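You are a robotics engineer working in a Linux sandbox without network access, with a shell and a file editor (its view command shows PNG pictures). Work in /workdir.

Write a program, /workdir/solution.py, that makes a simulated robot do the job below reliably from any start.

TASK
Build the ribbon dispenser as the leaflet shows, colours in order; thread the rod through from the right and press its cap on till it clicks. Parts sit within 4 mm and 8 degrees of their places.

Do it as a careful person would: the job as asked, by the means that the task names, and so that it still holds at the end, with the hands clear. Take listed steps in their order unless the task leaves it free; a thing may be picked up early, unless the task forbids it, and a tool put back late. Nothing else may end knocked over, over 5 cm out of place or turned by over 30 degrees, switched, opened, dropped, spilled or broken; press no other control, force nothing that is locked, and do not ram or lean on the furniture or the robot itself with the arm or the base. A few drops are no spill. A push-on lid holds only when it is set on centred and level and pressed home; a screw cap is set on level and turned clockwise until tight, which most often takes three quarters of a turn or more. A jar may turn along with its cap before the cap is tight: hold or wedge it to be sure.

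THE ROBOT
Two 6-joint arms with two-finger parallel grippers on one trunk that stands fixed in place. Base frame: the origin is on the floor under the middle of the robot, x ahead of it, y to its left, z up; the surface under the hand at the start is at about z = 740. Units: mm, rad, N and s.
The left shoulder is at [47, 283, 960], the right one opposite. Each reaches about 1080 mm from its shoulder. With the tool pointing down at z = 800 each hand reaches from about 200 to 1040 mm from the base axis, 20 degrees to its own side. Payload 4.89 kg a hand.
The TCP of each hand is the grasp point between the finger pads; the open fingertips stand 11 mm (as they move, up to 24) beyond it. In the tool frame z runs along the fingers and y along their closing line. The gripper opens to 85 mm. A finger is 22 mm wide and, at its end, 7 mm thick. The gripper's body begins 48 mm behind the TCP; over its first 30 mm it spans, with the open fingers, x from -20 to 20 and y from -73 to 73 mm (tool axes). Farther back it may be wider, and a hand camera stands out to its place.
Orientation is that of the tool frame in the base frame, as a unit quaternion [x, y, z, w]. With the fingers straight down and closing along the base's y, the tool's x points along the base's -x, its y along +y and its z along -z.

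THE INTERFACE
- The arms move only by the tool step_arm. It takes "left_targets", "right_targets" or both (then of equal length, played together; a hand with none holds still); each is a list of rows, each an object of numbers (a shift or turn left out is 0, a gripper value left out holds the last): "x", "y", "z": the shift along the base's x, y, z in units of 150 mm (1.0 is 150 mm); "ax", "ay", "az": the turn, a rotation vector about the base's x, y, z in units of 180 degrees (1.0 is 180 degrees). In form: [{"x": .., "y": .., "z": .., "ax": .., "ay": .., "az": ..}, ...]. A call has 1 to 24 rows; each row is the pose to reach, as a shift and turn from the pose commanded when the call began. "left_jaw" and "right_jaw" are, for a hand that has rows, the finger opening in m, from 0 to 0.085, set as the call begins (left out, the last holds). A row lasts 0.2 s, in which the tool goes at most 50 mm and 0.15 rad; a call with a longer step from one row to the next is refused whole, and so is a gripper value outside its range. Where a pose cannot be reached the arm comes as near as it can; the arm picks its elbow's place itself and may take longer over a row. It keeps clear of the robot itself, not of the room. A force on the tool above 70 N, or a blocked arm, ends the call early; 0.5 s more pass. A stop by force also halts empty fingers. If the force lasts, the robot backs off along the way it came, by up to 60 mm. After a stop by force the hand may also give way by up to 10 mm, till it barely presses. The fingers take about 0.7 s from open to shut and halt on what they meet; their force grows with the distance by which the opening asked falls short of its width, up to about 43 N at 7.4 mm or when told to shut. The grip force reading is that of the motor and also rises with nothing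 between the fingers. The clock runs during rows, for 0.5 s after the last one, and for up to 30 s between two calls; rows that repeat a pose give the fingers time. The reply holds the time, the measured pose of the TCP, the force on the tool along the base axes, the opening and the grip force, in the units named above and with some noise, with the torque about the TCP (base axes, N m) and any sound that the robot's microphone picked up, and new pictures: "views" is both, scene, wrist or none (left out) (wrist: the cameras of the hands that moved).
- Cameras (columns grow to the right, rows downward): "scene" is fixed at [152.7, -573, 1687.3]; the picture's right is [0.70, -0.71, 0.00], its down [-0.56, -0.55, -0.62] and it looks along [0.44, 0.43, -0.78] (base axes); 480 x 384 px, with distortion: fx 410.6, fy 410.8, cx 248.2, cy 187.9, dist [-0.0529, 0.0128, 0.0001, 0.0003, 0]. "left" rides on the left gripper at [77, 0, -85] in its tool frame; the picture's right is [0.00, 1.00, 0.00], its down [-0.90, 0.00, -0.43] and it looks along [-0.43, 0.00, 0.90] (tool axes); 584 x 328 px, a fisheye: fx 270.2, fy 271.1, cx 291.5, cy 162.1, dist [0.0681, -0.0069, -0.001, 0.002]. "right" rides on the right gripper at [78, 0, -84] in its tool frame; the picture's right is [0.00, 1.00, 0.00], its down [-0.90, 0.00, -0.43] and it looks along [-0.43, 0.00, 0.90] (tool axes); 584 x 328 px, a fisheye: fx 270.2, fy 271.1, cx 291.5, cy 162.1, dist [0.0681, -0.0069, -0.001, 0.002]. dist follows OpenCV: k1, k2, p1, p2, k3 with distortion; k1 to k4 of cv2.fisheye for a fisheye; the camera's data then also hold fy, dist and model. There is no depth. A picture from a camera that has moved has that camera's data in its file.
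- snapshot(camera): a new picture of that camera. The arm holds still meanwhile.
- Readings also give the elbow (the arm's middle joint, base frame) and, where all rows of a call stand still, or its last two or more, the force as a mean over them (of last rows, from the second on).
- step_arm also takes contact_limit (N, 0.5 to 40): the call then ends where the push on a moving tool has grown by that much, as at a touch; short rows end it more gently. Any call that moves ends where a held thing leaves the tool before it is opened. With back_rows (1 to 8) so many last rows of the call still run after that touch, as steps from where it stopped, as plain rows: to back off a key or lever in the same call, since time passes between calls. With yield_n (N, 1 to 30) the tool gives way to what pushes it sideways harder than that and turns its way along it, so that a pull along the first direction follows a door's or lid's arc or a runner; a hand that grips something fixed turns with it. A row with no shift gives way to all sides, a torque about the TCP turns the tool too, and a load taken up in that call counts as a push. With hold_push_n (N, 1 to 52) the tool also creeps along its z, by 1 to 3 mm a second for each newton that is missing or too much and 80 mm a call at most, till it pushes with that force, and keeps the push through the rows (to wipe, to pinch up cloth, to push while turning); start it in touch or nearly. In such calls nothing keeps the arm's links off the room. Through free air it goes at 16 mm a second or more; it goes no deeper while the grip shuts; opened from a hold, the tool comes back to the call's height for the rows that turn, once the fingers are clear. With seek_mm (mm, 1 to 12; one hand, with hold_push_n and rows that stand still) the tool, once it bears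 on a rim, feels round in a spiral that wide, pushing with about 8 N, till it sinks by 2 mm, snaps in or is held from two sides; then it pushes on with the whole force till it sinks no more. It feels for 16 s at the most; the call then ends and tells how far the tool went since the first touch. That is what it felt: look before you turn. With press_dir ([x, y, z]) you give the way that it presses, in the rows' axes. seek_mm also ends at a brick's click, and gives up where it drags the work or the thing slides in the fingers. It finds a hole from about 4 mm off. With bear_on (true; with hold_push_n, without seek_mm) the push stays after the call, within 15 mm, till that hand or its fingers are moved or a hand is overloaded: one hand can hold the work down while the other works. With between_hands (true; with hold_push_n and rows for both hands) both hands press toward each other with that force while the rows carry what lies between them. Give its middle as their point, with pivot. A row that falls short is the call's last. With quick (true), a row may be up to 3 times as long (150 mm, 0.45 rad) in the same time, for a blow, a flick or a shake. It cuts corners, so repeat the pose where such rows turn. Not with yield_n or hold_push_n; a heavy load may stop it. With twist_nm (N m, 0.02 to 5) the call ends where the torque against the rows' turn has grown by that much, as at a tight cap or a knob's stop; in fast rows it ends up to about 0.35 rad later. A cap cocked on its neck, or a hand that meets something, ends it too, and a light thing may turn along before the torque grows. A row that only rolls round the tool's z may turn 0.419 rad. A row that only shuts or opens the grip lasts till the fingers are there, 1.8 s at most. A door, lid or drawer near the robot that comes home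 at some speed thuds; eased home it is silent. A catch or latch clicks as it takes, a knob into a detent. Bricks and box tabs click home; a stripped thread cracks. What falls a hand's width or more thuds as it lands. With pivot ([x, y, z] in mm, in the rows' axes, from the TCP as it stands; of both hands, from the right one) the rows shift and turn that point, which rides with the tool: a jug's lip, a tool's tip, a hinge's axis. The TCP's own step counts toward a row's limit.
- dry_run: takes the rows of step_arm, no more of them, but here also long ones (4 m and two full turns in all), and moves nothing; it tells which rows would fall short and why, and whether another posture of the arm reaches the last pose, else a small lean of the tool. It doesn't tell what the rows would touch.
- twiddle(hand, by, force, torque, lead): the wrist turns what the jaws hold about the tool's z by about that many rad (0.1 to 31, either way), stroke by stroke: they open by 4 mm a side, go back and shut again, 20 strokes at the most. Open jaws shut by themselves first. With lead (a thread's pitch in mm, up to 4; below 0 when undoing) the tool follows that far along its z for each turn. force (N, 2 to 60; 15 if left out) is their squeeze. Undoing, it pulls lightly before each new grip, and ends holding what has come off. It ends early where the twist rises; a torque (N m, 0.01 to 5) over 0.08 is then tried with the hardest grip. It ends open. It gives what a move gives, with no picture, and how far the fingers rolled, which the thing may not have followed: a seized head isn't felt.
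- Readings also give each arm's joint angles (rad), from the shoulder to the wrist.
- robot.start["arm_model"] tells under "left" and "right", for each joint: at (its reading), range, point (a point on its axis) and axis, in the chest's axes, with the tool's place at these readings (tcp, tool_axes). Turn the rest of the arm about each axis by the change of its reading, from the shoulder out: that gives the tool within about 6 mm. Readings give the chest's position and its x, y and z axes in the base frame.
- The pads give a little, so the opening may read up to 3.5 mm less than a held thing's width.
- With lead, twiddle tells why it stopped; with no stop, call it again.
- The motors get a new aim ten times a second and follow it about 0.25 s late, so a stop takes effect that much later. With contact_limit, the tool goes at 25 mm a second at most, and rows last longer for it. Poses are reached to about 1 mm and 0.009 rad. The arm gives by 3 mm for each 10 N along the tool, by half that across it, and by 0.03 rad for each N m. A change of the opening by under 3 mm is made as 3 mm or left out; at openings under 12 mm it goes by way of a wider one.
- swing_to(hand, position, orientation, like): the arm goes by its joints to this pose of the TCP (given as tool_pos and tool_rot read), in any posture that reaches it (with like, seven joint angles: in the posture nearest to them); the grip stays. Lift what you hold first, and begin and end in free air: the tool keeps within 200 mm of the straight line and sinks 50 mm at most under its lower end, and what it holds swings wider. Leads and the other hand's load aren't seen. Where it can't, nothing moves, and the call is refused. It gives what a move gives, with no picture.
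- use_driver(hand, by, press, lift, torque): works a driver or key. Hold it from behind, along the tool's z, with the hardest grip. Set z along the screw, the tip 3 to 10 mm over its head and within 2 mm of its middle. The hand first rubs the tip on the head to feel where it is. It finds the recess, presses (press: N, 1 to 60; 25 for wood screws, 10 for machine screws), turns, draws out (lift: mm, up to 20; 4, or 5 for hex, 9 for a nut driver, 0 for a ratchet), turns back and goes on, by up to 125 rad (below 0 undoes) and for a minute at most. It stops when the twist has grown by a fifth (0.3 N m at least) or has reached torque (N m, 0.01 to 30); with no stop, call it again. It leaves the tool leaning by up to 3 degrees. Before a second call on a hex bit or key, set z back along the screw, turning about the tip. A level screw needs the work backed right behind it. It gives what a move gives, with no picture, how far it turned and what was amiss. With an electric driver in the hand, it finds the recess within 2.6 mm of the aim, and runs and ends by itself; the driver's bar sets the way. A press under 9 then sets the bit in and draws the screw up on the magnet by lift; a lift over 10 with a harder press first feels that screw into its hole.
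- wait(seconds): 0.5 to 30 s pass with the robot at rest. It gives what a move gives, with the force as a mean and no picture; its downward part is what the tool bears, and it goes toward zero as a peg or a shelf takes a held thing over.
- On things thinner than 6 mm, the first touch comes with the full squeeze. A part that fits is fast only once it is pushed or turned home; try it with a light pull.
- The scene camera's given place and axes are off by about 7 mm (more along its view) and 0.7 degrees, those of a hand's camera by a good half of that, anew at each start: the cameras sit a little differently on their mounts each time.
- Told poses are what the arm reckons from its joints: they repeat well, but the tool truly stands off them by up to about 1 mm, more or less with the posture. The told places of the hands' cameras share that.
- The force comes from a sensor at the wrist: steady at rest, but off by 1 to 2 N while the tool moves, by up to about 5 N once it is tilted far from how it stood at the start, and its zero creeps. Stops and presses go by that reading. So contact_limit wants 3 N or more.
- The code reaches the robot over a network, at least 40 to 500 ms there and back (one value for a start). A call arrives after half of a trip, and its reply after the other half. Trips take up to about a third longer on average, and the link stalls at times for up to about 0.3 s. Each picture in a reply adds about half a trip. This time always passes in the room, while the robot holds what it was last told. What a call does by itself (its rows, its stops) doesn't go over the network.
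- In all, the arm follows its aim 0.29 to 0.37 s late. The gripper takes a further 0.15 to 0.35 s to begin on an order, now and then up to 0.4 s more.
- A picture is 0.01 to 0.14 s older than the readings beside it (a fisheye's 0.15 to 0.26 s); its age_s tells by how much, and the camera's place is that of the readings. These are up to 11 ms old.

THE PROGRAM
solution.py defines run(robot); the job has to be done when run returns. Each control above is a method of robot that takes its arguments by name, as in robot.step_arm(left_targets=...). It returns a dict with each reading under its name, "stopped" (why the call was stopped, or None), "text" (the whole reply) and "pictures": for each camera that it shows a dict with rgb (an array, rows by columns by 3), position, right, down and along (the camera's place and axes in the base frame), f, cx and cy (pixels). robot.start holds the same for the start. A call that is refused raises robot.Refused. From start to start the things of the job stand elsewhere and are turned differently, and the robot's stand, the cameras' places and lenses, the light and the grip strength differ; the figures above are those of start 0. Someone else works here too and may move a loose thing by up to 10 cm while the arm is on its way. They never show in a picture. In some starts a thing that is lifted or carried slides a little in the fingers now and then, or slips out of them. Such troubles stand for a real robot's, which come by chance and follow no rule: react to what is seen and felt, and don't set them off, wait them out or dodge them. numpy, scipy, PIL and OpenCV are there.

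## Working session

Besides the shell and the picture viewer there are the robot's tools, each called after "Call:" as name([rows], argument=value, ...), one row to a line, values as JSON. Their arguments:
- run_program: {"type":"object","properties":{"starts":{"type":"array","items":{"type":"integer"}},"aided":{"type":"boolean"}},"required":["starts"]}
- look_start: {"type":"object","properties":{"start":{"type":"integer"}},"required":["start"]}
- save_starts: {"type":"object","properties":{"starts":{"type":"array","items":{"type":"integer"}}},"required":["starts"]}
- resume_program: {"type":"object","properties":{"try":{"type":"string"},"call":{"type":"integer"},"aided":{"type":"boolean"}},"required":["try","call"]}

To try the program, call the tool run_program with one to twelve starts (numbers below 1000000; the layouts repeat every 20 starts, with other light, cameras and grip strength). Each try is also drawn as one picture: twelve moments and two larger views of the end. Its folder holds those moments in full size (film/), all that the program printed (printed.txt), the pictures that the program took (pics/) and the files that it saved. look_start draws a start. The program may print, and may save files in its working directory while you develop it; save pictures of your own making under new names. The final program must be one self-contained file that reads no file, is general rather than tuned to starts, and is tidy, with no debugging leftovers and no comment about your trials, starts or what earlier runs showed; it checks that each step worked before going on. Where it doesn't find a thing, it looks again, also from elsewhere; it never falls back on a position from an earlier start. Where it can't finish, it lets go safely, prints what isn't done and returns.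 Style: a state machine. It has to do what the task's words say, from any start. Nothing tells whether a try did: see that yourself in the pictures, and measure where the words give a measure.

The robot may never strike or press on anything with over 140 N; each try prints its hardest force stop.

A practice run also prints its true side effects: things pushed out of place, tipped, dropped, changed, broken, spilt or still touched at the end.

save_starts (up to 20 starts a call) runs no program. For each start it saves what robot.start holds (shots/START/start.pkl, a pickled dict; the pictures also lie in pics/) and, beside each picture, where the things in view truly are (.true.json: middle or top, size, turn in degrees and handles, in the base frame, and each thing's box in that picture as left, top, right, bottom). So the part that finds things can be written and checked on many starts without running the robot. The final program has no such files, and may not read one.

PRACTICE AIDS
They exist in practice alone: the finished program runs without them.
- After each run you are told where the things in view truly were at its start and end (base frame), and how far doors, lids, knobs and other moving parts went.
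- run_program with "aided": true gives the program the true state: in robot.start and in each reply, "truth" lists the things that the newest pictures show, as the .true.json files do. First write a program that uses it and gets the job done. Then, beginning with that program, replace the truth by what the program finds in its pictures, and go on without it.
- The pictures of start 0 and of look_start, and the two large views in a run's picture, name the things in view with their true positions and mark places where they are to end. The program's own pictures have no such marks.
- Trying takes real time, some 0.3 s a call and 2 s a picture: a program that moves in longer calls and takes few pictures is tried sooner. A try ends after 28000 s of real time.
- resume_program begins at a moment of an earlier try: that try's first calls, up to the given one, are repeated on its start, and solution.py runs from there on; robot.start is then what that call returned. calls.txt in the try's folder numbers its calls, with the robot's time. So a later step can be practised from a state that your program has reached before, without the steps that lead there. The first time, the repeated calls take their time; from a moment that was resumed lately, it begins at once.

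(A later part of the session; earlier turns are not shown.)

```bash
cd /workdir && cat summ.py ev.py t23.py ed.py build.py; ls runs | tail -30; cat runs/019_start20/printed.txt | cut -c1-200 | head -100
```

```text
import sys,glob,re
pat=sys.argv[1]; ctx=int(sys.argv[2]) if len(sys.argv)>2 else 1
for d in sorted(glob.glob(f'runs/{pat}*'),key=lambda d:(d.split('_')[0],int(re.findall(r'\d+',d)[-1]))):
    L=[l for l in open(d+'/printed.txt').read().split('\n') if l.strip(' .=')]
    keep=set()
    for i,l in enumerate(L):
        if re.match(r'[A-Z_]+: |Not done|Traceback|\w*Error|   #',l) and 'snap' not in l: keep|=set(range(max(0,i-ctx),i+1))
    print('==',d[5:],L[-1][4:])
    for i in sorted(keep):
        if not re.match(r'#\d+ (GIVE_UP|RECOVER)',L[i]): print('  ',L[i].strip()[:170])
"""events(pattern, STATE) -> (run, call, job, views, truths) from checkpoints, with the current solution.py's code."""
import pickle,glob,io,zlib,re,numpy as np,cv2
from tools import sheet
ns={'__name__':'sol'}; exec(compile(open('/workdir/solution.py').read(),'solution.py','exec'),ns)
ns['Fit'].solve=ns['_solve']
globals().update({k:v for k,v in ns.items() if not k.startswith('__')}); __all__=None; del __all__
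np.set_printoptions(precision=2,suppress=True,linewidth=200)
class _R:
    Refused=Exception; start={}
def runs(pat): return sorted(glob.glob(f'/workdir/runs/{pat}*'),key=lambda d:(d.split('_')[0],int(re.findall(r'\d+',d)[-1])))
def openrun(d):
    log=pickle.load(open(d+'/log.pkl','rb')); ck=pickle.load(open(d+'/ckpt.pkl','rb'))
    files={c:sorted(glob.glob(d+f'/pics/*_{c}.png'),key=lambda f:int(f.split('/')[-1].split('_')[0])) for c in ('left','right','scene')}
    for _,_,e in log:
        for c,p in e.get('pictures',{}).items(): p['file']=files[c].pop(0) if files[c] else None
    return log,ck
def getjob(ck,call):
    _REC[0]=_Rec(_R()); s,j=_U(io.BytesIO(zlib.decompress(ck[call]))).load(); j.left.partner,j.right.partner=j.right,j.left; return s,j
def getview(job,e):
    (side,p),=e['pictures'].items(); h=getattr(job,side); o='left' if side=='right' else 'right'
    v=View(dict(p,rgb=cv2.imread(p['file'])[...,::-1]),h.camera,e[side+'_finger_gap']); v.side=side; v.truth=e.get('truth')
    v.blockers=[(gripper_shape(round(e[o+'_finger_gap'])),pose(e[o+'_tool_pos'],Rotation.from_quat(e[o+'_tool_rot']).as_matrix()))]
    for hh in (job.left,job.right): hh.read(e)
    return v
def events(pat,state,name=''):
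    for d in runs(pat):
        try: log,ck=openrun(d)
        except FileNotFoundError: continue
        marks=[(int(m[1]),m[2],m[3]) for m in re.finditer(r'^#(\d+) (\w+) (.*)$',open(d+'/printed.txt').read(),re.M)]
        for (c,st,nm),(c2,_,_) in zip(marks,marks[1:]+[(len(log)-1,0,0)]):
            if st==state and re.search(name,nm):
                _,job=getjob(ck,c)
                if job.part is None or job.part.name!=nm: job.part=next(p for p in job.parts if not p.done)
                yield d.split('/')[-1],c,job,[getview(job,log[i][2]) for i in range(c+1,c2+1) if log[i][2].get('pictures')]
def draw(v,items,sc=2,crop=None,blockers=(),at=None):
    im=cv2.resize(v.rgb.clip(0,255).astype(np.uint8),None,fx=sc,fy=sc,interpolation=cv2.INTER_CUBIC); U=[]
    for k,(sh,T) in enumerate(items):
        e=Edges(v,sh,T,list(blockers)+[it for j,it in enumerate(items) if j!=k],2)
        if not e.count: continue
        o,r=e.nearest(2)
        for u,oo,rr in zip(e.pixels,o,r):
            c=tuple(int(a) for a in np.round((u+.5)*sc-.5)); col=(0,255,255) if rr>.4 and abs(oo)<.8 else (255,0,255)
            cv2.rectangle(im,c,(c[0]+(sc>2),c[1]+(sc>2)),col,-1)
        if k==0: U=e.pixels
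    if at is not None: U=v.project(np.array([at]))
    if crop is not None:
        m=((U.min(0)+U.max(0))/2*sc).astype(int) if len(U) else np.array(im.shape[1::-1])//2; w,h=crop
        x0=int(np.clip(m[0]-w//2,0,im.shape[1]-w)); y0=int(np.clip(m[1]-h//2,0,im.shape[0]-h)); im=im[y0:y0+h,x0:x0+w]
    return np.ascontiguousarray(im)
def label(im,s): cv2.putText(im,s,(3,14),0,.5,(0,0,255),1); return im
from ev import *
import sys
d=runs(sys.argv[1])[0]; log,ck=openrun(d); calls=[int(a) for a in sys.argv[2:]]
fs=[p['file'] for i in calls for p in log[i][2].get('pictures',{}).values()]
sheet(fs,'v/a.png',2,1.3)
def sub(f,a,b,n=1):
    import glob; f=glob.glob('/workdir/src/'+f+'*')[0] if len(f)==1 else f
    s=open(f).read(); assert s.count(a)>=1,(f,a); s=s.replace(a,b) if n==0 else s.replace(a,b,n); open(f,'w').write(s)
def between(f,a,b,new):
    import glob; f=glob.glob('/workdir/src/'+f+'*')[0] if len(f)==1 else f
    s=open(f).read(); i=s.index(a); j=s.index(b,i) if b else len(s); open(f,'w').write(s[:i]+new+s[j:])
import glob,sys,pickle,base64
s=''.join(open(f).read() for f in sorted(glob.glob('/workdir/src/*.py')))
if 'final' not in sys.argv: s+=open('/workdir/dbg.py').read()
if 'resume' in sys.argv:
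    i=sys.argv.index('resume'); c=pickle.load(open('/workdir/runs/%s/ckpt.pkl'%sys.argv[i+1],'rb'))
    s=s.replace('RESUME = None','RESUME = %r'%base64.b64encode(c[int(sys.argv[i+2])]))
if 'faults' in sys.argv: s=s.replace('FAULTS = 0','FAULTS = '+sys.argv[sys.argv.index('faults')+1])
if 'exp' in sys.argv: s+=open(sys.argv[sys.argv.index('exp')+1]).read()
compile(s,'solution.py','exec'); open('/workdir/solution.py','w').write(s); print(s.count('\n'),'lines')
014_start19
014_start2
014_start4
015_start12
016_start0
016_start10
016_start12
016_start14
016_start15
016_start16
016_start17
016_start18
016_start2
016_start3
016_start6
016_start9
017_start12
018_start6
019_start1
019_start11
019_start12
019_start13
019_start19
019_start20
019_start22
019_start23
019_start4
019_start5
019_start7
019_start8
#0 SURVEY 
#25 LOCATE base
     f0 #29 base v2 sc 0.75 n817 d[0.3, -0.8, 0.0] r[0.0, 0.0, 1.1] err [-0.4, -1.0, 0.0] tilt 0 dyaw 0.1
     f1 #29 base v2 sc 0.56 n847 d[-0.3, 16.4, 0.0] r[0.0, 0.0, 1.3] err [-0.0, -1.2, 0.0] tilt 0 dyaw 0.3
     f2 #29 base v2 sc 0.75 n817 d[0.3, -0.8, 0.0] r[0.0, 0.0, 1.1] err [-0.4, -1.0, 0.0] tilt 0 dyaw 0.1
     f3 #29 base v2 sc 0.75 n817 d[-0.0, 0.0, 0.0] r[0.0, 0.0, -0.0] err [-0.3, -1.0, 0.0] tilt 0 dyaw 0.1
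#29 LOCATE end plate
#29 TAKE end plate
     f4 #31 board v1 sc 0.88 n104 d[-0.8, 0.4, 0.0] r[0.0, 0.0, -0.1] err [0.1, 0.0, 0.0] tilt 0 dyaw 0.4
     f5 #31 plate v1 sc 0.79 n85 d[-0.5, -0.2, 0.0] r[0.0, 0.0, 0.0] err [0.4, -0.4, -0.2] tilt 0 dyaw 0.4
#34 LIFT end plate
#36 CARRY end plate
FAULT: dropped end plate row 2 of 12
CARRY: injected slip
#38 RECOVER end plate
#40 SEARCH end plate
     f6 #44 plate v2 sc 0.31 n235 d[-6.5, 1.5, -2.1] r[-0.8, 22.2, 7.5] err [-20.4, -169.0, 50.0] tilt 0 dyaw 0.4
     f7 #44 plate v2 sc 0.39 n310 d[-0.2, 7.6, 0.6] r[9.2, 0.1, 1.0] err [-12.1, -264.2, 13.6] tilt 0 dyaw -10.3
     f8 #44 plate v2 sc 0.55 n210 d[4.8, -1.6, -0.9] r[-1.4, -3.5, 1.3] err [-7.9, -281.4, -9.1] tilt 0 dyaw -34.7
     f9 #44 plate v2 sc 0.00 n0 d[-0.6, 1.3, -1.8] r[-1.0, 1.6, 1.1] err [85.2, -116.6, -26.8] tilt 0 dyaw -55.8
     f10 #44 plate v2 sc 0.36 n314 d[1.5, 2.1, -1.3] r[3.9, -2.1, 0.4] err [-3.1, -258.9, 5.2] tilt 0 dyaw -18.6
     f11 #44 plate v2 sc 0.40 n235 d[-2.8, 1.4, 1.0] r[-1.5, 4.7, -2.7] err [-2.6, -255.2, 16.2] tilt 0 dyaw -16.0
     f12 #44 plate v2 sc 0.36 n313 d[-1.2, -1.6, -0.5] r[-3.2, -6.5, -0.1] err [-50.4, -245.7, 20.4] tilt 0 dyaw -47.5
     f13 #44 plate v2 sc 0.45 n200 d[-4.6, -1.9, -6.7] r[-17.4, 5.5, 5.4] err [-37.7, -241.5, 16.7] tilt 0 dyaw -14.5
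     f14 #44 plate v2 sc 0.33 n245 d[3.0, -2.6, 1.7] r[-2.5, -3.5, 5.9] err [-21.4, -264.1, 12.0] tilt 0 dyaw -18.5
     f15 #44 plate v2 sc 0.38 n300 d[2.9, 4.9, 0.0] r[0.6, -3.4, 5.4] err [-15.0, -257.3, 20.0] tilt 0 dyaw -86.8
     f16 #44 plate v2 sc 0.28 n247 d[-8.4, -0.5, 2.4] r[2.2, 13.8, -1.5] err [-15.2, -279.2, 22.2] tilt 0 dyaw -13.3
     f17 #44 plate v2 sc 0.50 n151 d[-6.6, 8.7, 3.6] r[7.9, 5.4, -14.5] err [-3.2, -290.7, -11.2] tilt 0 dyaw 3.7
     f18 #44 plate v2 sc 0.42 n312 d[-3.7, -2.4, -6.5] r[3.5, 6.1, 7.2] err [-12.9, -260.7, 19.3] tilt 0 dyaw -9.9
     f19 #44 plate v2 sc 0.37 n280 d[-0.9, -4.8, 2.7] r[-13.4, 4.0, -2.1] err [-32.7, -233.8, 10.5] tilt 0 dyaw -10.1
     f20 #44 plate v2 sc 0.41 n314 d[-0.9, 5.5, 2.9] r[4.1, -4.1, 3.9] err [-17.3, -238.0, 8.4] tilt 0 dyaw -16.0
#44 LOCATE end plate
     f21 #48 plate v2 sc 0.49 n221 d[-0.2, 1.6, -4.3] r[0.4, -1.2, -3.3] err [-8.2, -286.0, -9.8] tilt 0 dyaw 7.8
     f22 #48 plate v2 sc 0.37 n192 d[-1.8, -5.0, -10.1] r[-0.7, -0.3, 8.0] err [-53.1, -307.4, 9.4] tilt 0 dyaw -14.5
     f23 #48 plate v2 sc 0.38 n280 d[-1.1, 2.3, 2.6] r[4.7, -1.9, -4.3] err [-19.2, -296.4, 20.1] tilt 0 dyaw -26.9
     f24 #48 plate v2 sc 0.41 n297 d[-0.2, 4.0, -1.2] r[8.5, -3.8, 8.3] err [-17.6, -293.1, 16.3] tilt 0 dyaw -31.0
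     f25 #48 plate v2 sc 0.35 n209 d[-6.0, -3.3, 6.3] r[0.9, 5.7, -0.5] err [-28.1, -219.9, 36.9] tilt 0 dyaw -14.7
     f26 #48 plate v2 sc 0.35 n266 d[0.2, 0.8, -1.5] r[0.9, -1.7, -5.5] err [1.2, -268.7, -0.6] tilt 0 dyaw -17.1
     f27 #48 plate v2 sc 0.46 n210 d[-2.5, -3.2, 5.4] r[-2.3, 4.0, 8.2] err [-22.5, -341.8, -1.3] tilt 0 dyaw -3.3
     f28 #48 plate v2 sc 0.39 n248 d[0.1, 2.3, 3.0] r[4.4, 5.0, -7.7] err [-5.7, -293.3, 2.4] tilt 0 dyaw -27.8
     f29 #48 plate v2 sc 0.47 n193 d[0.4, 3.4, 2.7] r[9.6, 6.5, -2.0] err [-34.2, -366.9, 7.4] tilt 0 dyaw -14.6
     f30 #48 plate v2 sc 0.39 n280 d[-3.2, 3.5, -0.9] r[1.3, 2.0, 11.9] err [-20.6, -304.1, 13.8] tilt 0 dyaw -9.4
     f31 #48 plate v2 sc 0.37 n183 d[-3.9, -3.4, -0.4] r[1.5, 9.0, -4.0] err [-14.8, -258.2, 4.4] tilt 0 dyaw -10.6
     f32 #48 plate v2 sc 0.48 n275 d[1.3, 2.2, 2.9] r[5.9, 0.0, 0.8] err [-5.0, -291.6, -0.6] tilt 0 dyaw -21.1
     f33 #48 plate v2 sc 0.32 n223 d[9.3, -1.2, -2.3] r[-1.9, -12.8, 3.4] err [2.7, -261.8, -9.8] tilt 0 dyaw 79.1
     f34 #48 plate v2 sc 0.34 n199 d[-0.3, -2.8, 4.4] r[-2.3, -0.2, -0.6] err [-29.4, -242.1, 7.5] tilt 0 dyaw -14.5
     f35 #48 plate v2 sc 0.32 n234 d[6.1, 5.4, 2.5] r[4.1, -8.4, 4.7] err [-2.9, -228.3, 34.3] tilt 0 dyaw -14.7
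LOCATE: the end plate is not where it was
#48 RECOVER end plate
#50 SEARCH end plate
     f36 #54 plate v2 sc 0.48 n199 d[-5.1, 3.1, -5.6] r[1.6, 6.1, -5.6] err [-8.2, -287.6, -10.6] tilt 0 dyaw -74.1
     f37 #54 plate v2 sc 0.32 n317 d[1.3, 0.3, 1.5] r[3.8, 0.0, 2.3] err [-48.1, -301.4, 34.4] tilt 0 dyaw -23.1
     f38 #54 plate v2 sc 0.43 n280 d[-1.2, -1.5, 3.2] r[5.5, 2.0, -8.6] err [-30.2, -330.6, 14.3] tilt 0 dyaw -11.8
     f39 #54 plate v2 sc 0.36 n298 d[1.7, 0.1, 5.8] r[-5.3, -4.0, 8.9] err [-32.6, -332.1, 9.9] tilt 0 dyaw -34.6
     f40 #54 plate v2 sc 0.32 n317 d[-0.2, -0.4, 1.5] r[-3.9, -2.2, 5.9] err [-48.1, -301.4, 34.4] tilt 0 dyaw -23.1
     f41 #54 plate v2 sc 0.44 n280 d[-2.1, 0.1, 1.1] r[0.5, 2.5, 7.9] err [-20.0, -296.5, 17.0] tilt 0 dyaw -35.3
     f42 #54 plate v2 sc 0.46 n231 d[-7.6, 0.0, 3.3] r[9.7, 10.9, 5.1] err [-34.0, -369.5, 1.3] tilt 0 dyaw -2.8
     f43 #54 plate v2 sc 0.36 n217 d[-2.6, 2.1, -3.4] r[1.7, 3.8, -3.2] err [-31.9, -361.9, 8.3] tilt 0 dyaw -16.4
     f44 #54 plate v2 sc 0.44 n288 d[-3.2, 6.7, -1.3] r[9.7, -2.2, 3.3] err [-17.0, -292.9, 15.6] tilt 0 dyaw -36.1
     f45 #54 plate v2 sc 0.39 n313 d[-0.3, -3.9, 1.5] r[-6.9, 3.0, -5.4] err [-6.5, -280.8, 16.2] tilt 0 dyaw -9.7
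     f46 #54 plate v2 sc 0.34 n315 d[4.9, -3.6, -1.7] r[-4.8, -7.6, 2.9] err [-37.1, -362.2, 13.3] tilt 0 dyaw -12.4
     f47 #54 plate v2 sc 0.37 n280 d[-4.0, -0.1, 6.5] r[-1.4, -2.3, -6.5] err [-16.1, -321.7, 5.0] tilt 0 dyaw -8.3
     f48 #54 plate v2 sc 0.36 n315 d[8.8, -12.3, -4.1] r[-14.4, -10.2, 3.6] err [-25.6, -306.0, 17.0] tilt 0 dyaw -38.3
     f49 #54 plate v2 sc 0.43 n262 d[1.0, -1.4, -1.9] r[3.6, -3.6, 0.7] err [-29.0, -322.0, 16.5] tilt 0 dyaw 7.9
     f50 #54 plate v2 sc 0.36 n307 d[0.7, -0.1, -2.3] r[-0.7, 1.3, -11.9] err [1.6, -270.2, 1.3] tilt 0 dyaw -12.5
     f51 #58 plate v2 sc 0.47 n295 d[-0.7, -3.2, -1.2] r[1.4, 3.6, -4.3] err [-12.2, -281.0, -7.7] tilt 0 dyaw 77.0
     f52 #58 plate v2 sc 0.51 n204 d[-1.5, -2.7, 2.3] r[0.6, 4.2, 2.6] err [-11.6, -280.0, -0.9] tilt 0 dyaw 84.7
     f53 #58 plate v2 sc 0.49 n131 d[6.7, 3.8, 2.0] r[-0.3, -6.7, -2.4] err [-73.5, -235.6, 4.3] tilt 0 dyaw 74.6
     f54 #58 plate v2 sc 0.38 n222 d[2.9, -2.9, 5.1] r[-0.0, 6.2, 7.8] err [-56.8, -231.1, 31.9] tilt 0 dyaw -15.1
     f55 #58 plate v2 sc 0.61 n171 d[2.0, 4.3, -6.2] r[16.3, -1.8, -0.2] err [-140.8, -113.9, 18.7] tilt 0 dyaw -88.9
     f56 #58 plate v2 sc 0.60 n173 d[-0.7, -4.5, -5.3] r[-15.6, -0.2, 0.6] err [-140.9, -114.5, 19.8] tilt 0 dyaw -88.9
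     f57 #58 plate v2 sc 0.47 n221 d[-0.8, 0.5, -1.4] r[0.3, -0.5, -3.9] err [-11.4, -281.8, -1.1] tilt 0 dyaw 76.7
     f58 #58 plate v2 sc 0.62 n148 d[-0.1, 8.3, 3.7] r[1.5, 2.0, -0.0] err [-138.9, -94.3, 6.4] tilt 0 dyaw -89.5
     f59 #58 plate v2 sc 0.35 n326 d[-4.1, -0.3, 3.3] r[7.6, 5.6, 4.1] err [-33.8, -290.8, 13.4] tilt 0 dyaw -20.8
     f60 #58 plate v2 sc 0.29 n259 d[3.2, 0.9, -3.0] r[-5.1, -10.1, 8.5] err [-37.3, -305.9, 26.8] tilt 0 dyaw -18.5
     f61 #58 plate v2 sc 0.54 n146 d[2.5, 8.2, 5.1] r[7.0, 3.0, -0.3] err [-138.2, -99.0, 10.2] tilt 0 dyaw -85.5
     f62 #58 plate v2 sc 0.44 n180 d[7.8, 2.4, -1.7] r[-0.6, -3.4, -3.4] err [-50.7, -255.4, 29.8] tilt 0 dyaw 72.8
     f63 #58 plate v2 sc 0.43 n320 d[-2.1, -9.9, -0.2] r[-5.2, -1.5, -1.0] err [-29.5, -307.7, 12.2] tilt 0 dyaw -28.5
     f64 #58 plate v2 sc 0.40 n316 d[-6.8, -0.2, 0.9] r[2.8, 8.0, -4.6] err [-24.2, -298.3, 11.0] tilt 0 dyaw -20.2
     f65 #58 plate v2 sc 0.47 n152 d[5.1, 10.5, 4.3] r[5.9, -3.1, -6.2] err [-50.6, -255.5, 26.8] tilt 0 dyaw 74.6
#58 LOCATE end plate
     f66 #62 plate v2 sc 0.62 n164 d[-0.4, -2.5, -4.2] r[2.6, -2.8, 19.1] err [-142.2, -110.6, 13.7] tilt 0 dyaw -87.5
#62 TAKE end plate
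     plan: hold 30 right merit -13 up [0.34 0.92 0.18] spot [536. 389. 744.]
TAKE: the right arm did not get through (fell short)
#65 RECOVER end plate
RECOVER: the right arm did not get through (fell short)
#68 RECOVER end plate
#70 LOCATE end plate
     f67 #74 plate v2 sc 0.60 n177 d[4.0, 1.6, -1.2] r[-1.3, 1.0, -8.7] err [-138.4, -109.2, 17.1] tilt 0 dyaw -88.3
#74 TAKE end plate
     plan: hold 80 right merit -10 up [0.19 0.96 0.21] spot [536. 389. 744.]
TAKE: row 1 steps farther than a row can; nothing moved
#76 RECOVER end plate
#78 LOCATE end plate
     f68 #82 plate v2 sc 0.60 n174 d[0.7, 6.1, -1.5] r[1.7, 0.5, -2.3] err [-138.2, -106.6, 22.0] tilt 0 dyaw -88.2
#82 TAKE end plate
     plan: hold 110 left merit -17 up [0.15 0.97 0.18] spot [546. 447. 744.]
     f69 #86 plate v3 sc 0.43 n316 d[0.6, -2.6, -3.9] r[-2.7, -0.9, -0.2] err [-137.6, -103.0, 20.2] tilt 0 dyaw -89.1
TAKE: the end plate is not where it was
```

```bash
cd /workdir && ls runs/019_start20 runs/019_start20/film; grep -v '^     f' runs/019_start20/printed.txt | cut -c1-200 | tail -50; python t23.py 019_start20 42 44 46 48
```

```text
runs/019_start20:
calls.txt
ckpt.pkl
film
film.png
log.pkl
pics
printed.txt
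solution.py

runs/019_start20/film:
00_0s.png
01_19s.png
02_37s.png
03_52s.png
04_95s.png
05_115s.png
06_164s.png
07_216s.png
08_258s.png
09_288s.png
10_339s.png
11_379s.png
#40 SEARCH end plate
#44 LOCATE end plate
LOCATE: the end plate is not where it was
#48 RECOVER end plate
#50 SEARCH end plate
#58 LOCATE end plate
#62 TAKE end plate
     plan: hold 30 right merit -13 up [0.34 0.92 0.18] spot [536. 389. 744.]
TAKE: the right arm did not get through (fell short)
#65 RECOVER end plate
RECOVER: the right arm did not get through (fell short)
#68 RECOVER end plate
#70 LOCATE end plate
#74 TAKE end plate
     plan: hold 80 right merit -10 up [0.19 0.96 0.21] spot [536. 389. 744.]
TAKE: row 1 steps farther than a row can; nothing moved
#76 RECOVER end plate
#78 LOCATE end plate
#82 TAKE end plate
     plan: hold 110 left merit -17 up [0.15 0.97 0.18] spot [546. 447. 744.]
TAKE: the end plate is not where it was
#86 RECOVER end plate
#88 SEARCH end plate
#92 LOCATE end plate
#96 TAKE end plate
     plan: hold 120 left merit -10 up [0.35 0.93 0.13] spot [546. 447. 744.]
TAKE: the end plate is not where it was
#98 RECOVER end plate
#100 SEARCH end plate
#104 LOCATE end plate
#108 TAKE end plate
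     plan: hold 110 left merit -9 up [0.35 0.93 0.11] spot [546. 447. 744.]
TAKE: the end plate is not where it was
#110 RECOVER end plate
#112 SEARCH end plate
#116 LOCATE end plate
#120 TAKE end plate
     plan: hold 110 left merit -9 up [ 0.17  0.98 -0.07] spot [546. 447. 744.]
TAKE: the end plate is not where it was
#122 RECOVER end plate
#124 SEARCH end plate
#128 LOCATE end plate
#132 TAKE end plate
     plan: hold 80 left merit -12 up [ 0.16  0.97 -0.16] spot [546. 447. 744.]
TAKE: the end plate is not where it was
#134 RECOVER end plate
#136 GIVE_UP end plate
Not done: end plate, end plate, divider, divider, divider, divider, white roll, green roll, red roll, yellow roll, purple roll, rod, cap, guide
END calls 137 real 418 cpu 92 clock 378.6
                                                                                                                                                                                                        
```

View /workdir/v/a.png

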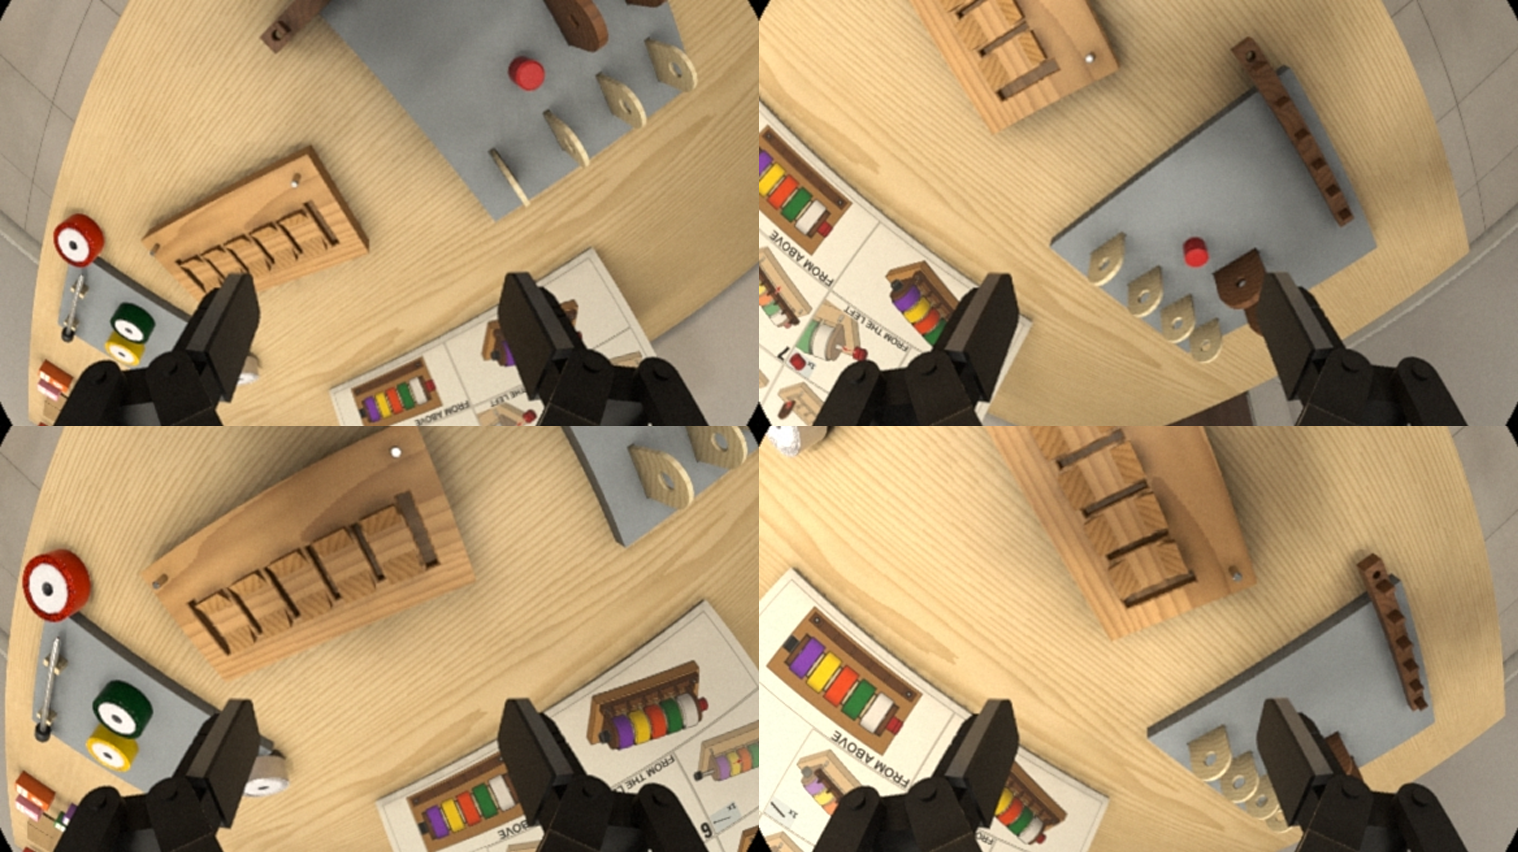

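```bash
cd /workdir && grep -n "left the tool" runs/*/printed.txt | cut -c1-220; echo; for s in 1 4 13 19; do echo == $s; grep -v '^     f' runs/019_start$s/printed.txt | grep -E "FAULT|: |plan|#[0-9]+ (GIVE|INSPECT)|END" | cut -c1-160 | head -40; done
```

```text
runs/014_start14/printed.txt:35:   #70 stopped in row 7 (left hand): the held thing left the tool; the commanded pose is now the measured one []
runs/014_start14/printed.txt:36:CARRY: the left arm did not get through (stopped in row 7 (left hand): the held thing left the tool; the commanded pose is now the measured one)
runs/014_start18/printed.txt:181:   #269 stopped in row 9 (right hand): the held thing left the tool; the commanded pose is now the measured one []
runs/014_start18/printed.txt:182:CARRY: the right arm did not get through (stopped in row 9 (right hand): the held thing left the tool; the commanded pose is now the measured one)
runs/016_start12/printed.txt:21:   #51 stopped in row 7 (left hand): the held thing left the tool; the commanded pose is now the measured one []
runs/016_start6/printed.txt:77:   #112 stopped in row 5 (left hand): the held thing left the tool; the commanded pose is now the measured one []
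runs/018_start6/printed.txt:30:   #25 stopped in row 9 (left hand): the held thing left the tool; the commanded pose is now the measured one ['heard: thud']
runs/018_start6/printed.txt:66:   #61 stopped in row 4 (left hand): the held thing left the tool; the commanded pose is now the measured one ['heard: thud']
runs/019_start23/printed.txt:110:   #151 stopped in row 7 (left hand): the held thing left the tool; the commanded pose is now the measured one ['heard: thud']
runs/019_start23/printed.txt:216:   #271 stopped in row 14 (right hand): the held thing left the tool; the commanded pose is now the measured one []
runs/019_start23/printed.txt:334:   #424 stopped in row 1 (left hand): the held thing left the tool; the commanded pose is now the measured one []
runs/019_start7/printed.txt:10:   #36 stopped in row 12 (left hand): the held thing left the tool; the commanded pose is now the measured one []
runs/019_start7/printed.txt:240:   #301 stopped in row 7 (right hand): the held thing left the tool; the commanded pose is now the measured one []

== 1
     plan: hold 1 left merit 25 up [0. 0. 1.] spot None
TAKE: the white roll is not where it was
FAULT: dropped white roll row 3 of 30
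CARRY: injected slip
   #232 None ['heard: thud']
FAULT: dropped green roll row 12 of 16
CARRY: injected slip
TAKE: the green roll is not where it was
TAKE: the green roll is not where it was
TAKE: the green roll is not where it was
TAKE: the green roll is not where it was
TAKE: the green roll is not where it was
TAKE: the green roll is not where it was
TAKE: the green roll is not where it was
TAKE: the green roll is not where it was
#344 GIVE_UP green roll
Not done: green roll, red roll, yellow roll, purple roll, rod, cap, guide
END calls 345 real 957 cpu 146 clock 944.7
== 4
FAULT: dropped white roll row 1 of 24
CARRY: injected slip
   #222 None ['heard: thud']
FAULT: dropped green roll row 16 of 25
CARRY: injected slip
TAKE: the green roll is not where it was
TAKE: the green roll is not where it was
TAKE: the green roll is not where it was
TAKE: the green roll is not where it was
LOCATE: the green roll is not where it was
TAKE: the green roll is not where it was
TAKE: the green roll is not where it was
TAKE: the green roll is not where it was
#332 GIVE_UP green roll
Not done: green roll, red roll, yellow roll, purple roll, rod, cap, guide
END calls 333 real 940 cpu 164 clock 899.5
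== 13
FAULT: dropped white roll row 3 of 15
CARRY: injected slip
   #242 None ['heard: thud']
FAULT: dropped red roll row 28 of 33
CARRY: injected slip
TAKE: the red roll is not where it was
TAKE: the red roll is not where it was
TAKE: the red roll is not where it was
TAKE: the red roll is not where it was
TAKE: the red roll is not where it was
TAKE: the red roll is not where it was
TAKE: the red roll is not where it was
TAKE: the red roll is not where it was
#349 GIVE_UP red roll
Not done: red roll, yellow roll, purple roll, rod, cap, guide
END calls 350 real 984 cpu 179 clock 1011.6
== 19
     plan: hold 1 left merit 27 up [0. 0. 1.] spot None
   #196 None ['heard: thud']
FAULT: dropped green roll row 16 of 18
CARRY: injected slip
TAKE: the green roll is not where it was
TAKE: the green roll is not where it was
TAKE: the green roll is not where it was
TAKE: the green roll is not where it was
TAKE: the green roll is not where it was
TAKE: the green roll is not where it was
TAKE: the green roll is not where it was
TAKE: the green roll is not where it was
#304 GIVE_UP green roll
Not done: green roll, red roll, yellow roll, purple roll, rod, cap, guide
END calls 305 real 794 cpu 120 clock 817.7
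```

```bash
cd /workdir && for s in 5 8 11 7 12 22 23; do echo == $s; grep -v '^     f' runs/019_start$s/printed.txt | grep -E "FAULT|: |plan|#[0-9]+ (GIVE|INSPECT|PUSH)|END" | cut -c1-160 | head -50; done
```

```text
== 5
FAULT: dropped green roll row 4 of 16
CARRY: injected slip
     plan: hold 1 right merit 20 up [-0. -0.  1.] spot None
FAULT: dropped cap row 14 of 18
CARRY: injected slip
     plan: hold 7 left merit 11 up [ 1. -0.  0.] spot [630. 220. 765.]
     plan: hold 1 left merit 10 up [ 0.99  0.   -0.11] spot None
PRESS: the cap neither clicks nor holds
PRESS: the cap neither clicks nor holds
PRESS: the cap neither clicks nor holds
PRESS: the cap neither clicks nor holds
PRESS: the cap neither clicks nor holds
PRESS: the cap neither clicks nor holds
PRESS: the cap neither clicks nor holds
PRESS: the cap neither clicks nor holds
PRESS: the cap neither clicks nor holds
PRESS: the cap neither clicks nor holds
PRESS: the cap neither clicks nor holds
PRESS: the cap neither clicks nor holds
PRESS: the cap neither clicks nor holds
#569 GIVE_UP cap
Not done: cap, guide
END calls 577 real 1614 cpu 115 clock 1425.9
== 8
FAULT: dropped cap row 11 of 16
CARRY: injected slip
     plan: hold 7 left merit 12 up [ 0.99 -0.   -0.1 ] spot [655. 295. 765.]
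     plan: hold 4 left merit -3 up [ 0.99 -0.   -0.11] spot None
PRESS: the cap neither clicks nor holds
PRESS: the cap neither clicks nor holds
PRESS: the cap neither clicks nor holds
PRESS: the cap neither clicks nor holds
PRESS: the cap neither clicks nor holds
PRESS: the cap neither clicks nor holds
PRESS: the cap neither clicks nor holds
PRESS: the cap neither clicks nor holds
PRESS: the cap neither clicks nor holds
PRESS: the cap neither clicks nor holds
PRESS: the cap neither clicks nor holds
PRESS: the cap neither clicks nor holds
PRESS: the cap neither clicks nor holds
#525 GIVE_UP cap
Not done: cap, guide
END calls 533 real 1539 cpu 120 clock 1331.5
== 11
FAULT: dropped rod row 2 of 5
CARRY: injected slip
FAULT: dropped cap row 14 of 19
CARRY: injected slip
     plan: none, up [ 1. -0.  0.] [705. 128. 751.]
#349 PUSH cap
PUSH: no way to take the cap
     plan: none, up [ 1. -0. -0.] [704. 128. 751.]
#355 PUSH cap
PUSH: no way to take the cap
     plan: none, up [ 1. -0.  0.] [705. 127. 751.]
#361 PUSH cap
PUSH: no way to take the cap
     plan: none, up [ 1. -0. -0.] [704. 128. 751.]
#367 PUSH cap
PUSH: no way to take the cap
     plan: none, up [ 1. -0.  0.] [705. 127. 751.]
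#373 PUSH cap
PUSH: no way to take the cap
     plan: none, up [ 1. -0. -0.] [705. 127. 751.]
#379 PUSH cap
PUSH: no way to take the cap
     plan: none, up [ 1. -0.  0.] [704. 128. 751.]
#385 PUSH cap
PUSH: no way to take the cap
     plan: none, up [ 1. -0. -0.] [704. 128. 751.]
#391 PUSH cap
PUSH: no way to take the cap
#393 GIVE_UP cap
Not done: cap, guide
END calls 397 real 1051 cpu 124 clock 958.6
== 7
   #36 stopped in row 12 (left hand): the held thing left the tool; the commanded pose is now the measured one []
MOVE_BASE: the base slipped out of the fingers
     plan: hold 2 right merit 15 up [-0.  0.  1.] spot None
FAULT: dropped green roll row 12 of 15
CARRY: injected slip
     plan: hold 1 right merit 22 up [-0. -0.  1.] spot None
FAULT: dropped red roll row 8 of 23
CARRY: injected slip
   #301 stopped in row 7 (right hand): the held thing left the tool; the commanded pose is now the measured one []
CARRY: the yellow roll slipped out of the fingers
FAULT: dropped purple roll row 26 of 32
CARRY: injected slip
FAULT: dropped rod row 1 of 4
CARRY: injected slip
   #442 stopped in row 9 (left hand): the force on the tool changed by as much as was asked; the commanded pose now lies on the row's line, as far along as th [
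FAULT: dropped guide row 5 of 10
CARRY: injected slip
     plan: none, up [-0.21  0.05 -0.98] [592. -70. 799.]
#473 PUSH guide
     plan: none, up [ 0.23  0.15 -0.96] [483. -63. 769.]
#488 PUSH guide
     plan: none, up [ 0.23  0.23 -0.95] [482. -61. 768.]
#502 PUSH guide
     plan: none, up [ 0.22  0.23 -0.95] [482. -60. 768.]
#516 PUSH guide
     plan: none, up [ 0.22  0.23 -0.95] [482. -61. 767.]
#530 PUSH guide
     plan: none, up [ 0.23  0.23 -0.95] [482. -59. 767.]
#544 PUSH guide
     plan: none, up [ 0.22  0.23 -0.95] [482. -58. 767.]
#558 PUSH guide
     plan: none, up [ 0.24  0.22 -0.95] [482. -58. 767.]
#572 PUSH guide
     plan: none, up [ 0.22  0.23 -0.95] [482. -61. 767.]
#586 PUSH guide
     plan: none, up [ 0.22  0.23 -0.95] [482. -58. 768.]
#600 PUSH guide
     plan: none, up [ 0.23  0.23 -0.95] [482. -58. 768.]
#614 PUSH guide
     plan: none, up [ 0.23  0.23 -0.95] [482. -58. 768.]
#628 PUSH guide
     plan: none, up [ 0.23  0.23 -0.95] [482. -59. 768.]
#642 PUSH guide
     plan: none, up [ 0.23  0.23 -0.95] [482. -58. 768.]
#656 PUSH guide
     plan: none, up [ 0.23  0.24 -0.94] [481. -58. 769.]
#670 PUSH guide
#676 GIVE_UP guide
Not done: guide
END calls 677 real 1584 cpu 292 clock 1819.3
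== 12
     plan: hold 2 right merit 1 up [-0. -0.  1.] spot None
TAKE: the red roll is not where it was
FAULT: dropped cap row 8 of 14
CARRY: injected slip
   #360 stopped in row 8 (left hand): the force on the tool changed by as much as was asked; the commanded pose now lies on the row's line, as far along as th [
     plan: hold 4 right merit 0 up [-0. -1.  0.] spot [630. 145. 754.]
FAULT: dropped guide row 12 of 16
CARRY: injected slip
#428 INSPECT 
END calls 434 real 1094 cpu 110 clock 1147.4
== 22
FAULT: dropped green roll row 1 of 15
CARRY: injected slip
     plan: hold 1 right merit 13 up [-0.  0.  1.] spot None
FAULT: dropped red roll row 9 of 21
CARRY: injected slip
FAULT: dropped yellow roll row 8 of 24
CARRY: injected slip
FAULT: dropped rod row 1 of 4
CARRY: injected slip
TAKE: the rod is not where it was
TAKE: the rod is not where it was
TAKE: the rod is not where it was
FAULT: dropped cap row 13 of 20
CARRY: injected slip
   #473 stopped in row 10 (left hand): the force on the tool changed by as much as was asked; the commanded pose now lies on the row's line, as far along as t [
FAULT: dropped guide row 3 of 7
CARRY: injected slip
#524 INSPECT 
END calls 530 real 1198 cpu 132 clock 1325.7
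== 23
   #151 stopped in row 7 (left hand): the held thing left the tool; the commanded pose is now the measured one ['heard: thud']
CARRY: the divider slipped out of the fingers
     plan: hold 108 left merit -8 up [ 1. -0.  0.] spot [740. 345. 742.]
     plan: hold 68 left merit -13 up [-1.  0.  0.] spot None
TAKE: the white roll is not where it was
   #271 stopped in row 14 (right hand): the held thing left the tool; the commanded pose is now the measured one []
CARRY: the red roll slipped out of the fingers
FAULT: dropped cap row 18 of 20
CARRY: injected slip
     plan: hold 7 left merit -0 up [ 1.  0. -0.] spot [605. 145. 751.]
   #424 stopped in row 1 (left hand): the held thing left the tool; the commanded pose is now the measured one []
LIFT: the cap slipped out of the fingers
   #449 stopped in row 8 (left hand): the force on the tool changed by as much as was asked; the commanded pose now lies on the row's line, as far along as th [
FAULT: dropped guide row 3 of 12
CARRY: injected slip
#499 INSPECT 
END calls 505 real 1234 cpu 151 clock 1243.5
```

```bash
cd /workdir && grep -n -A75 "FAULT: dropped cap" runs/019_start5/printed.txt | cut -c1-170
```

```text
256:FAULT: dropped cap row 14 of 18
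257-CARRY: injected slip
258-#345 RECOVER cap
259-#348 SEARCH cap
260-     f125 #352 cap v2 sc 0.55 n96 d[-1.1, -0.5, -0.1] r[0.0, 0.0, 0.0] err [0.5, -0.5, -15.1] tilt 90
261-     f126 #352 cap v2 sc 0.61 n124 d[-0.3, 0.8, 0.0] r[0.0, 0.0, 0.0] err [-0.7, 0.7, -1.0] tilt 90
262-     f127 #352 cap v2 sc 0.35 n122 d[-3.4, 3.0, -7.2] r[0.1, -5.5, -3.2] err [-24.0, -29.3, 27.3] tilt 90
263-     f128 #352 cap v2 sc 0.72 n148 d[-1.4, 1.0, 0.4] r[0.5, -1.4, 1.1] err [0.7, 0.5, -0.8] tilt 90
264-     f129 #352 cap v2 sc 0.73 n108 d[0.3, -0.3, -0.0] r[-6.5, -9.0, -0.9] err [-0.1, 0.2, -0.0] tilt 90
265-     f130 #352 cap v2 sc 0.83 n132 d[-1.5, -0.2, -1.5] r[-4.6, -5.9, 1.1] err [0.3, -0.6, -0.9] tilt 90
266-     f131 #352 cap v2 sc 0.68 n111 d[-1.3, -0.3, -0.4] r[2.6, -18.5, -5.9] err [-0.2, 0.0, -0.7] tilt 90
267-     f132 #352 cap v2 sc 0.63 n147 d[1.8, -0.1, 0.0] r[0.2, 5.2, -3.5] err [-1.5, 1.1, 0.8] tilt 90
268-     f133 #352 cap v2 sc 0.76 n122 d[0.0, 0.1, -0.2] r[-0.7, 0.0, -0.0] err [0.3, -0.4, -0.4] tilt 90
269-#352 LOCATE cap
270-     f134 #356 cap v2 sc 0.42 n96 d[-2.0, -2.5, 0.1] r[0.0, 0.0, 0.0] err [0.3, -3.1, -14.9] tilt 90
271-     f135 #356 cap v2 sc 0.50 n127 d[-1.0, -0.7, 0.1] r[0.0, 0.0, 0.0] err [-0.7, 0.7, -0.9] tilt 90
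272-     f136 #356 cap v2 sc 0.71 n162 d[0.6, -0.0, 0.0] r[-1.2, 0.4, -1.0] err [0.2, -0.7, -0.3] tilt 90
273-     f137 #356 cap v2 sc 0.74 n129 d[-0.0, -0.0, 0.4] r[-0.1, 0.0, -0.0] err [0.1, -1.0, -0.4] tilt 90
274-#356 TAKE cap
275-     plan: hold 7 left merit 11 up [ 1. -0.  0.] spot [630. 220. 765.]
276-     f138 #358 cap v3 sc 0.71 n199 d[0.0, 0.1, -0.2] r[0.1, -0.0, 0.0] err [0.1, -0.7, -0.4] tilt 90
277-#361 LIFT cap
278-#363 SET_DOWN cap
279-#367 LOCATE cap
280-     f139 #371 cap v2 sc 0.43 n97 d[-2.6, 2.9, -0.1] r[0.0, 0.0, 0.0] err [-0.6, 2.9, -15.1] tilt 90
281-     f140 #371 cap v2 sc 0.50 n127 d[0.3, 1.1, -0.1] r[0.0, 0.0, 0.0] err [0.3, 1.1, -1.1] tilt 90
282-     f141 #371 cap v2 sc 0.70 n108 d[0.7, 2.2, 0.2] r[-1.9, -6.1, 1.2] err [-0.9, 0.0, 0.3] tilt 90
283-     f142 #371 cap v2 sc 0.62 n121 d[0.0, 0.0, -0.5] r[1.1, 0.0, 0.0] err [-0.5, 0.2, -0.4] tilt 90
284-#371 TAKE cap
285-     plan: hold 1 left merit 10 up [ 0.99  0.   -0.11] spot None
286-     f143 #374 cap v3 sc 0.68 n172 d[0.0, 0.1, -0.2] r[0.2, -1.5, -2.0] err [-0.8, 0.2, 0.3] tilt 90
287-#377 LIFT cap
288-#379 CARRY cap
289-#381 LINE_UP cap
290-     f144 #383 base v2 sc 0.72 n391 d[-0.7, -0.1, 0.0] r[0.0, 0.0, 0.0] err [-0.3, 0.1, 0.0] tilt 0 dyaw 0.2
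291-     f145 #383 cap v2 sc 0.65 n36 d[1.6, 0.0, 0.5] r[-0.1, -2.5, 0.0] err [-0.2, 1.2, -0.8] tilt 98
292-     f146 #383 cap v2 sc 0.58 n37 d[-8.0, -0.7, -2.0] r[0.2, 13.6, 0.0] err [0.5, -1.3, 8.8] tilt 98
293-#385 PRESS cap
294-     feel short 10.3 F [-1.1  3.6 -1.1] 
295-     feel short 22.8 F [ 0.4  2.3 -0.8] 
296-     feel short 22.8 F [ 0.2  2.  -1.1] 
297-PRESS: the cap neither clicks nor holds
298-#390 RECOVER cap
299-#392 CARRY cap
300-#393 LINE_UP cap
301-     f147 #395 base v2 sc 0.70 n379 d[0.0, -0.1, 0.0] r[0.0, 0.0, 0.0] err [-0.4, 0.1, 0.0] tilt 0 dyaw 0.2
302-     f148 #395 cap v2 sc 0.67 n32 d[-0.3, 0.2, 0.1] r[-0.1, 1.0, 0.0] err [-0.3, 1.4, -0.8] tilt 95
303-     f149 #395 cap v2 sc 0.63 n30 d[2.1, -0.1, 0.2] r[-0.6, -2.4, 0.1] err [-0.0, 1.5, -3.1] tilt 95
304-#397 PRESS cap
305-     feel short 7.2 F [-2.3  2.6 -0.7] 
306-     feel short 22.9 F [-0.1  2.8 -1.4] 
307-     feel short 22.8 F [ 0.2  2.8 -0.7] 
308-PRESS: the cap neither clicks nor holds
309-#402 RECOVER cap
310-#404 CARRY cap
311-#405 LINE_UP cap
312-     f150 #407 base v2 sc 0.70 n380 d[0.0, -0.0, 0.0] r[-0.0, -0.0, -0.1] err [-0.5, 0.0, 0.0] tilt 0 dyaw 0.1
313-     f151 #407 cap v2 sc 0.71 n38 d[-0.3, 0.3, -0.2] r[-0.1, -0.1, 0.0] err [-0.5, 0.9, -0.2] tilt 97
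314-     f152 #407 cap v2 sc 0.66 n30 d[1.7, 0.2, -0.7] r[-0.0, 1.5, 0.0] err [-0.4, 0.4, -2.2] tilt 97
315-#409 PRESS cap
316-     feel short -5.6 F [-4.1  3.2 -0.3] 
317-     feel short -7.2 F [-3.6  2.8 -0.8] 
318-     feel short -8.4 F [-3.5  3.2 -0.8] 
319-     feel short 22.5 F [ 0.   3.  -1.3] 
320-     feel short 22.4 F [ 0.1  3.2 -1.1] 
321-PRESS: the cap neither clicks nor holds
322-#417 RECOVER cap
323-#419 CARRY cap
324-#420 LINE_UP cap
325-     f153 #422 base v2 sc 0.70 n392 d[3.1, 0.4, -0.0] r[-0.0, -0.0, -0.2] err [-0.1, -0.1, 0.0] tilt 0 dyaw -0.1
326-     f154 #422 cap v2 sc 0.49 n34 d[-3.2, -0.4, 2.1] r[-0.1, 7.3, -0.0] err [-0.1, 1.1, 2.0] tilt 96
327-     f155 #422 cap v2 sc 0.69 n35 d[8.1, -0.1, 1.4] r[-0.1, -6.9, -0.0] err [-0.4, 0.4, -9.3] tilt 96
328-#424 PRESS cap
329-     feel short -6.2 F [-3.   3.3 -0.4] 
330-     feel short -7.6 F [-3.8  3.  -0.7] 
331-     feel short -10.3 F [-3.7  3.1 -0. ] 
```

```bash
cd /workdir && python build.py && python t23.py 019_start5 350 352 369 371 374 382 383 395
```

```text
2115 lines
```

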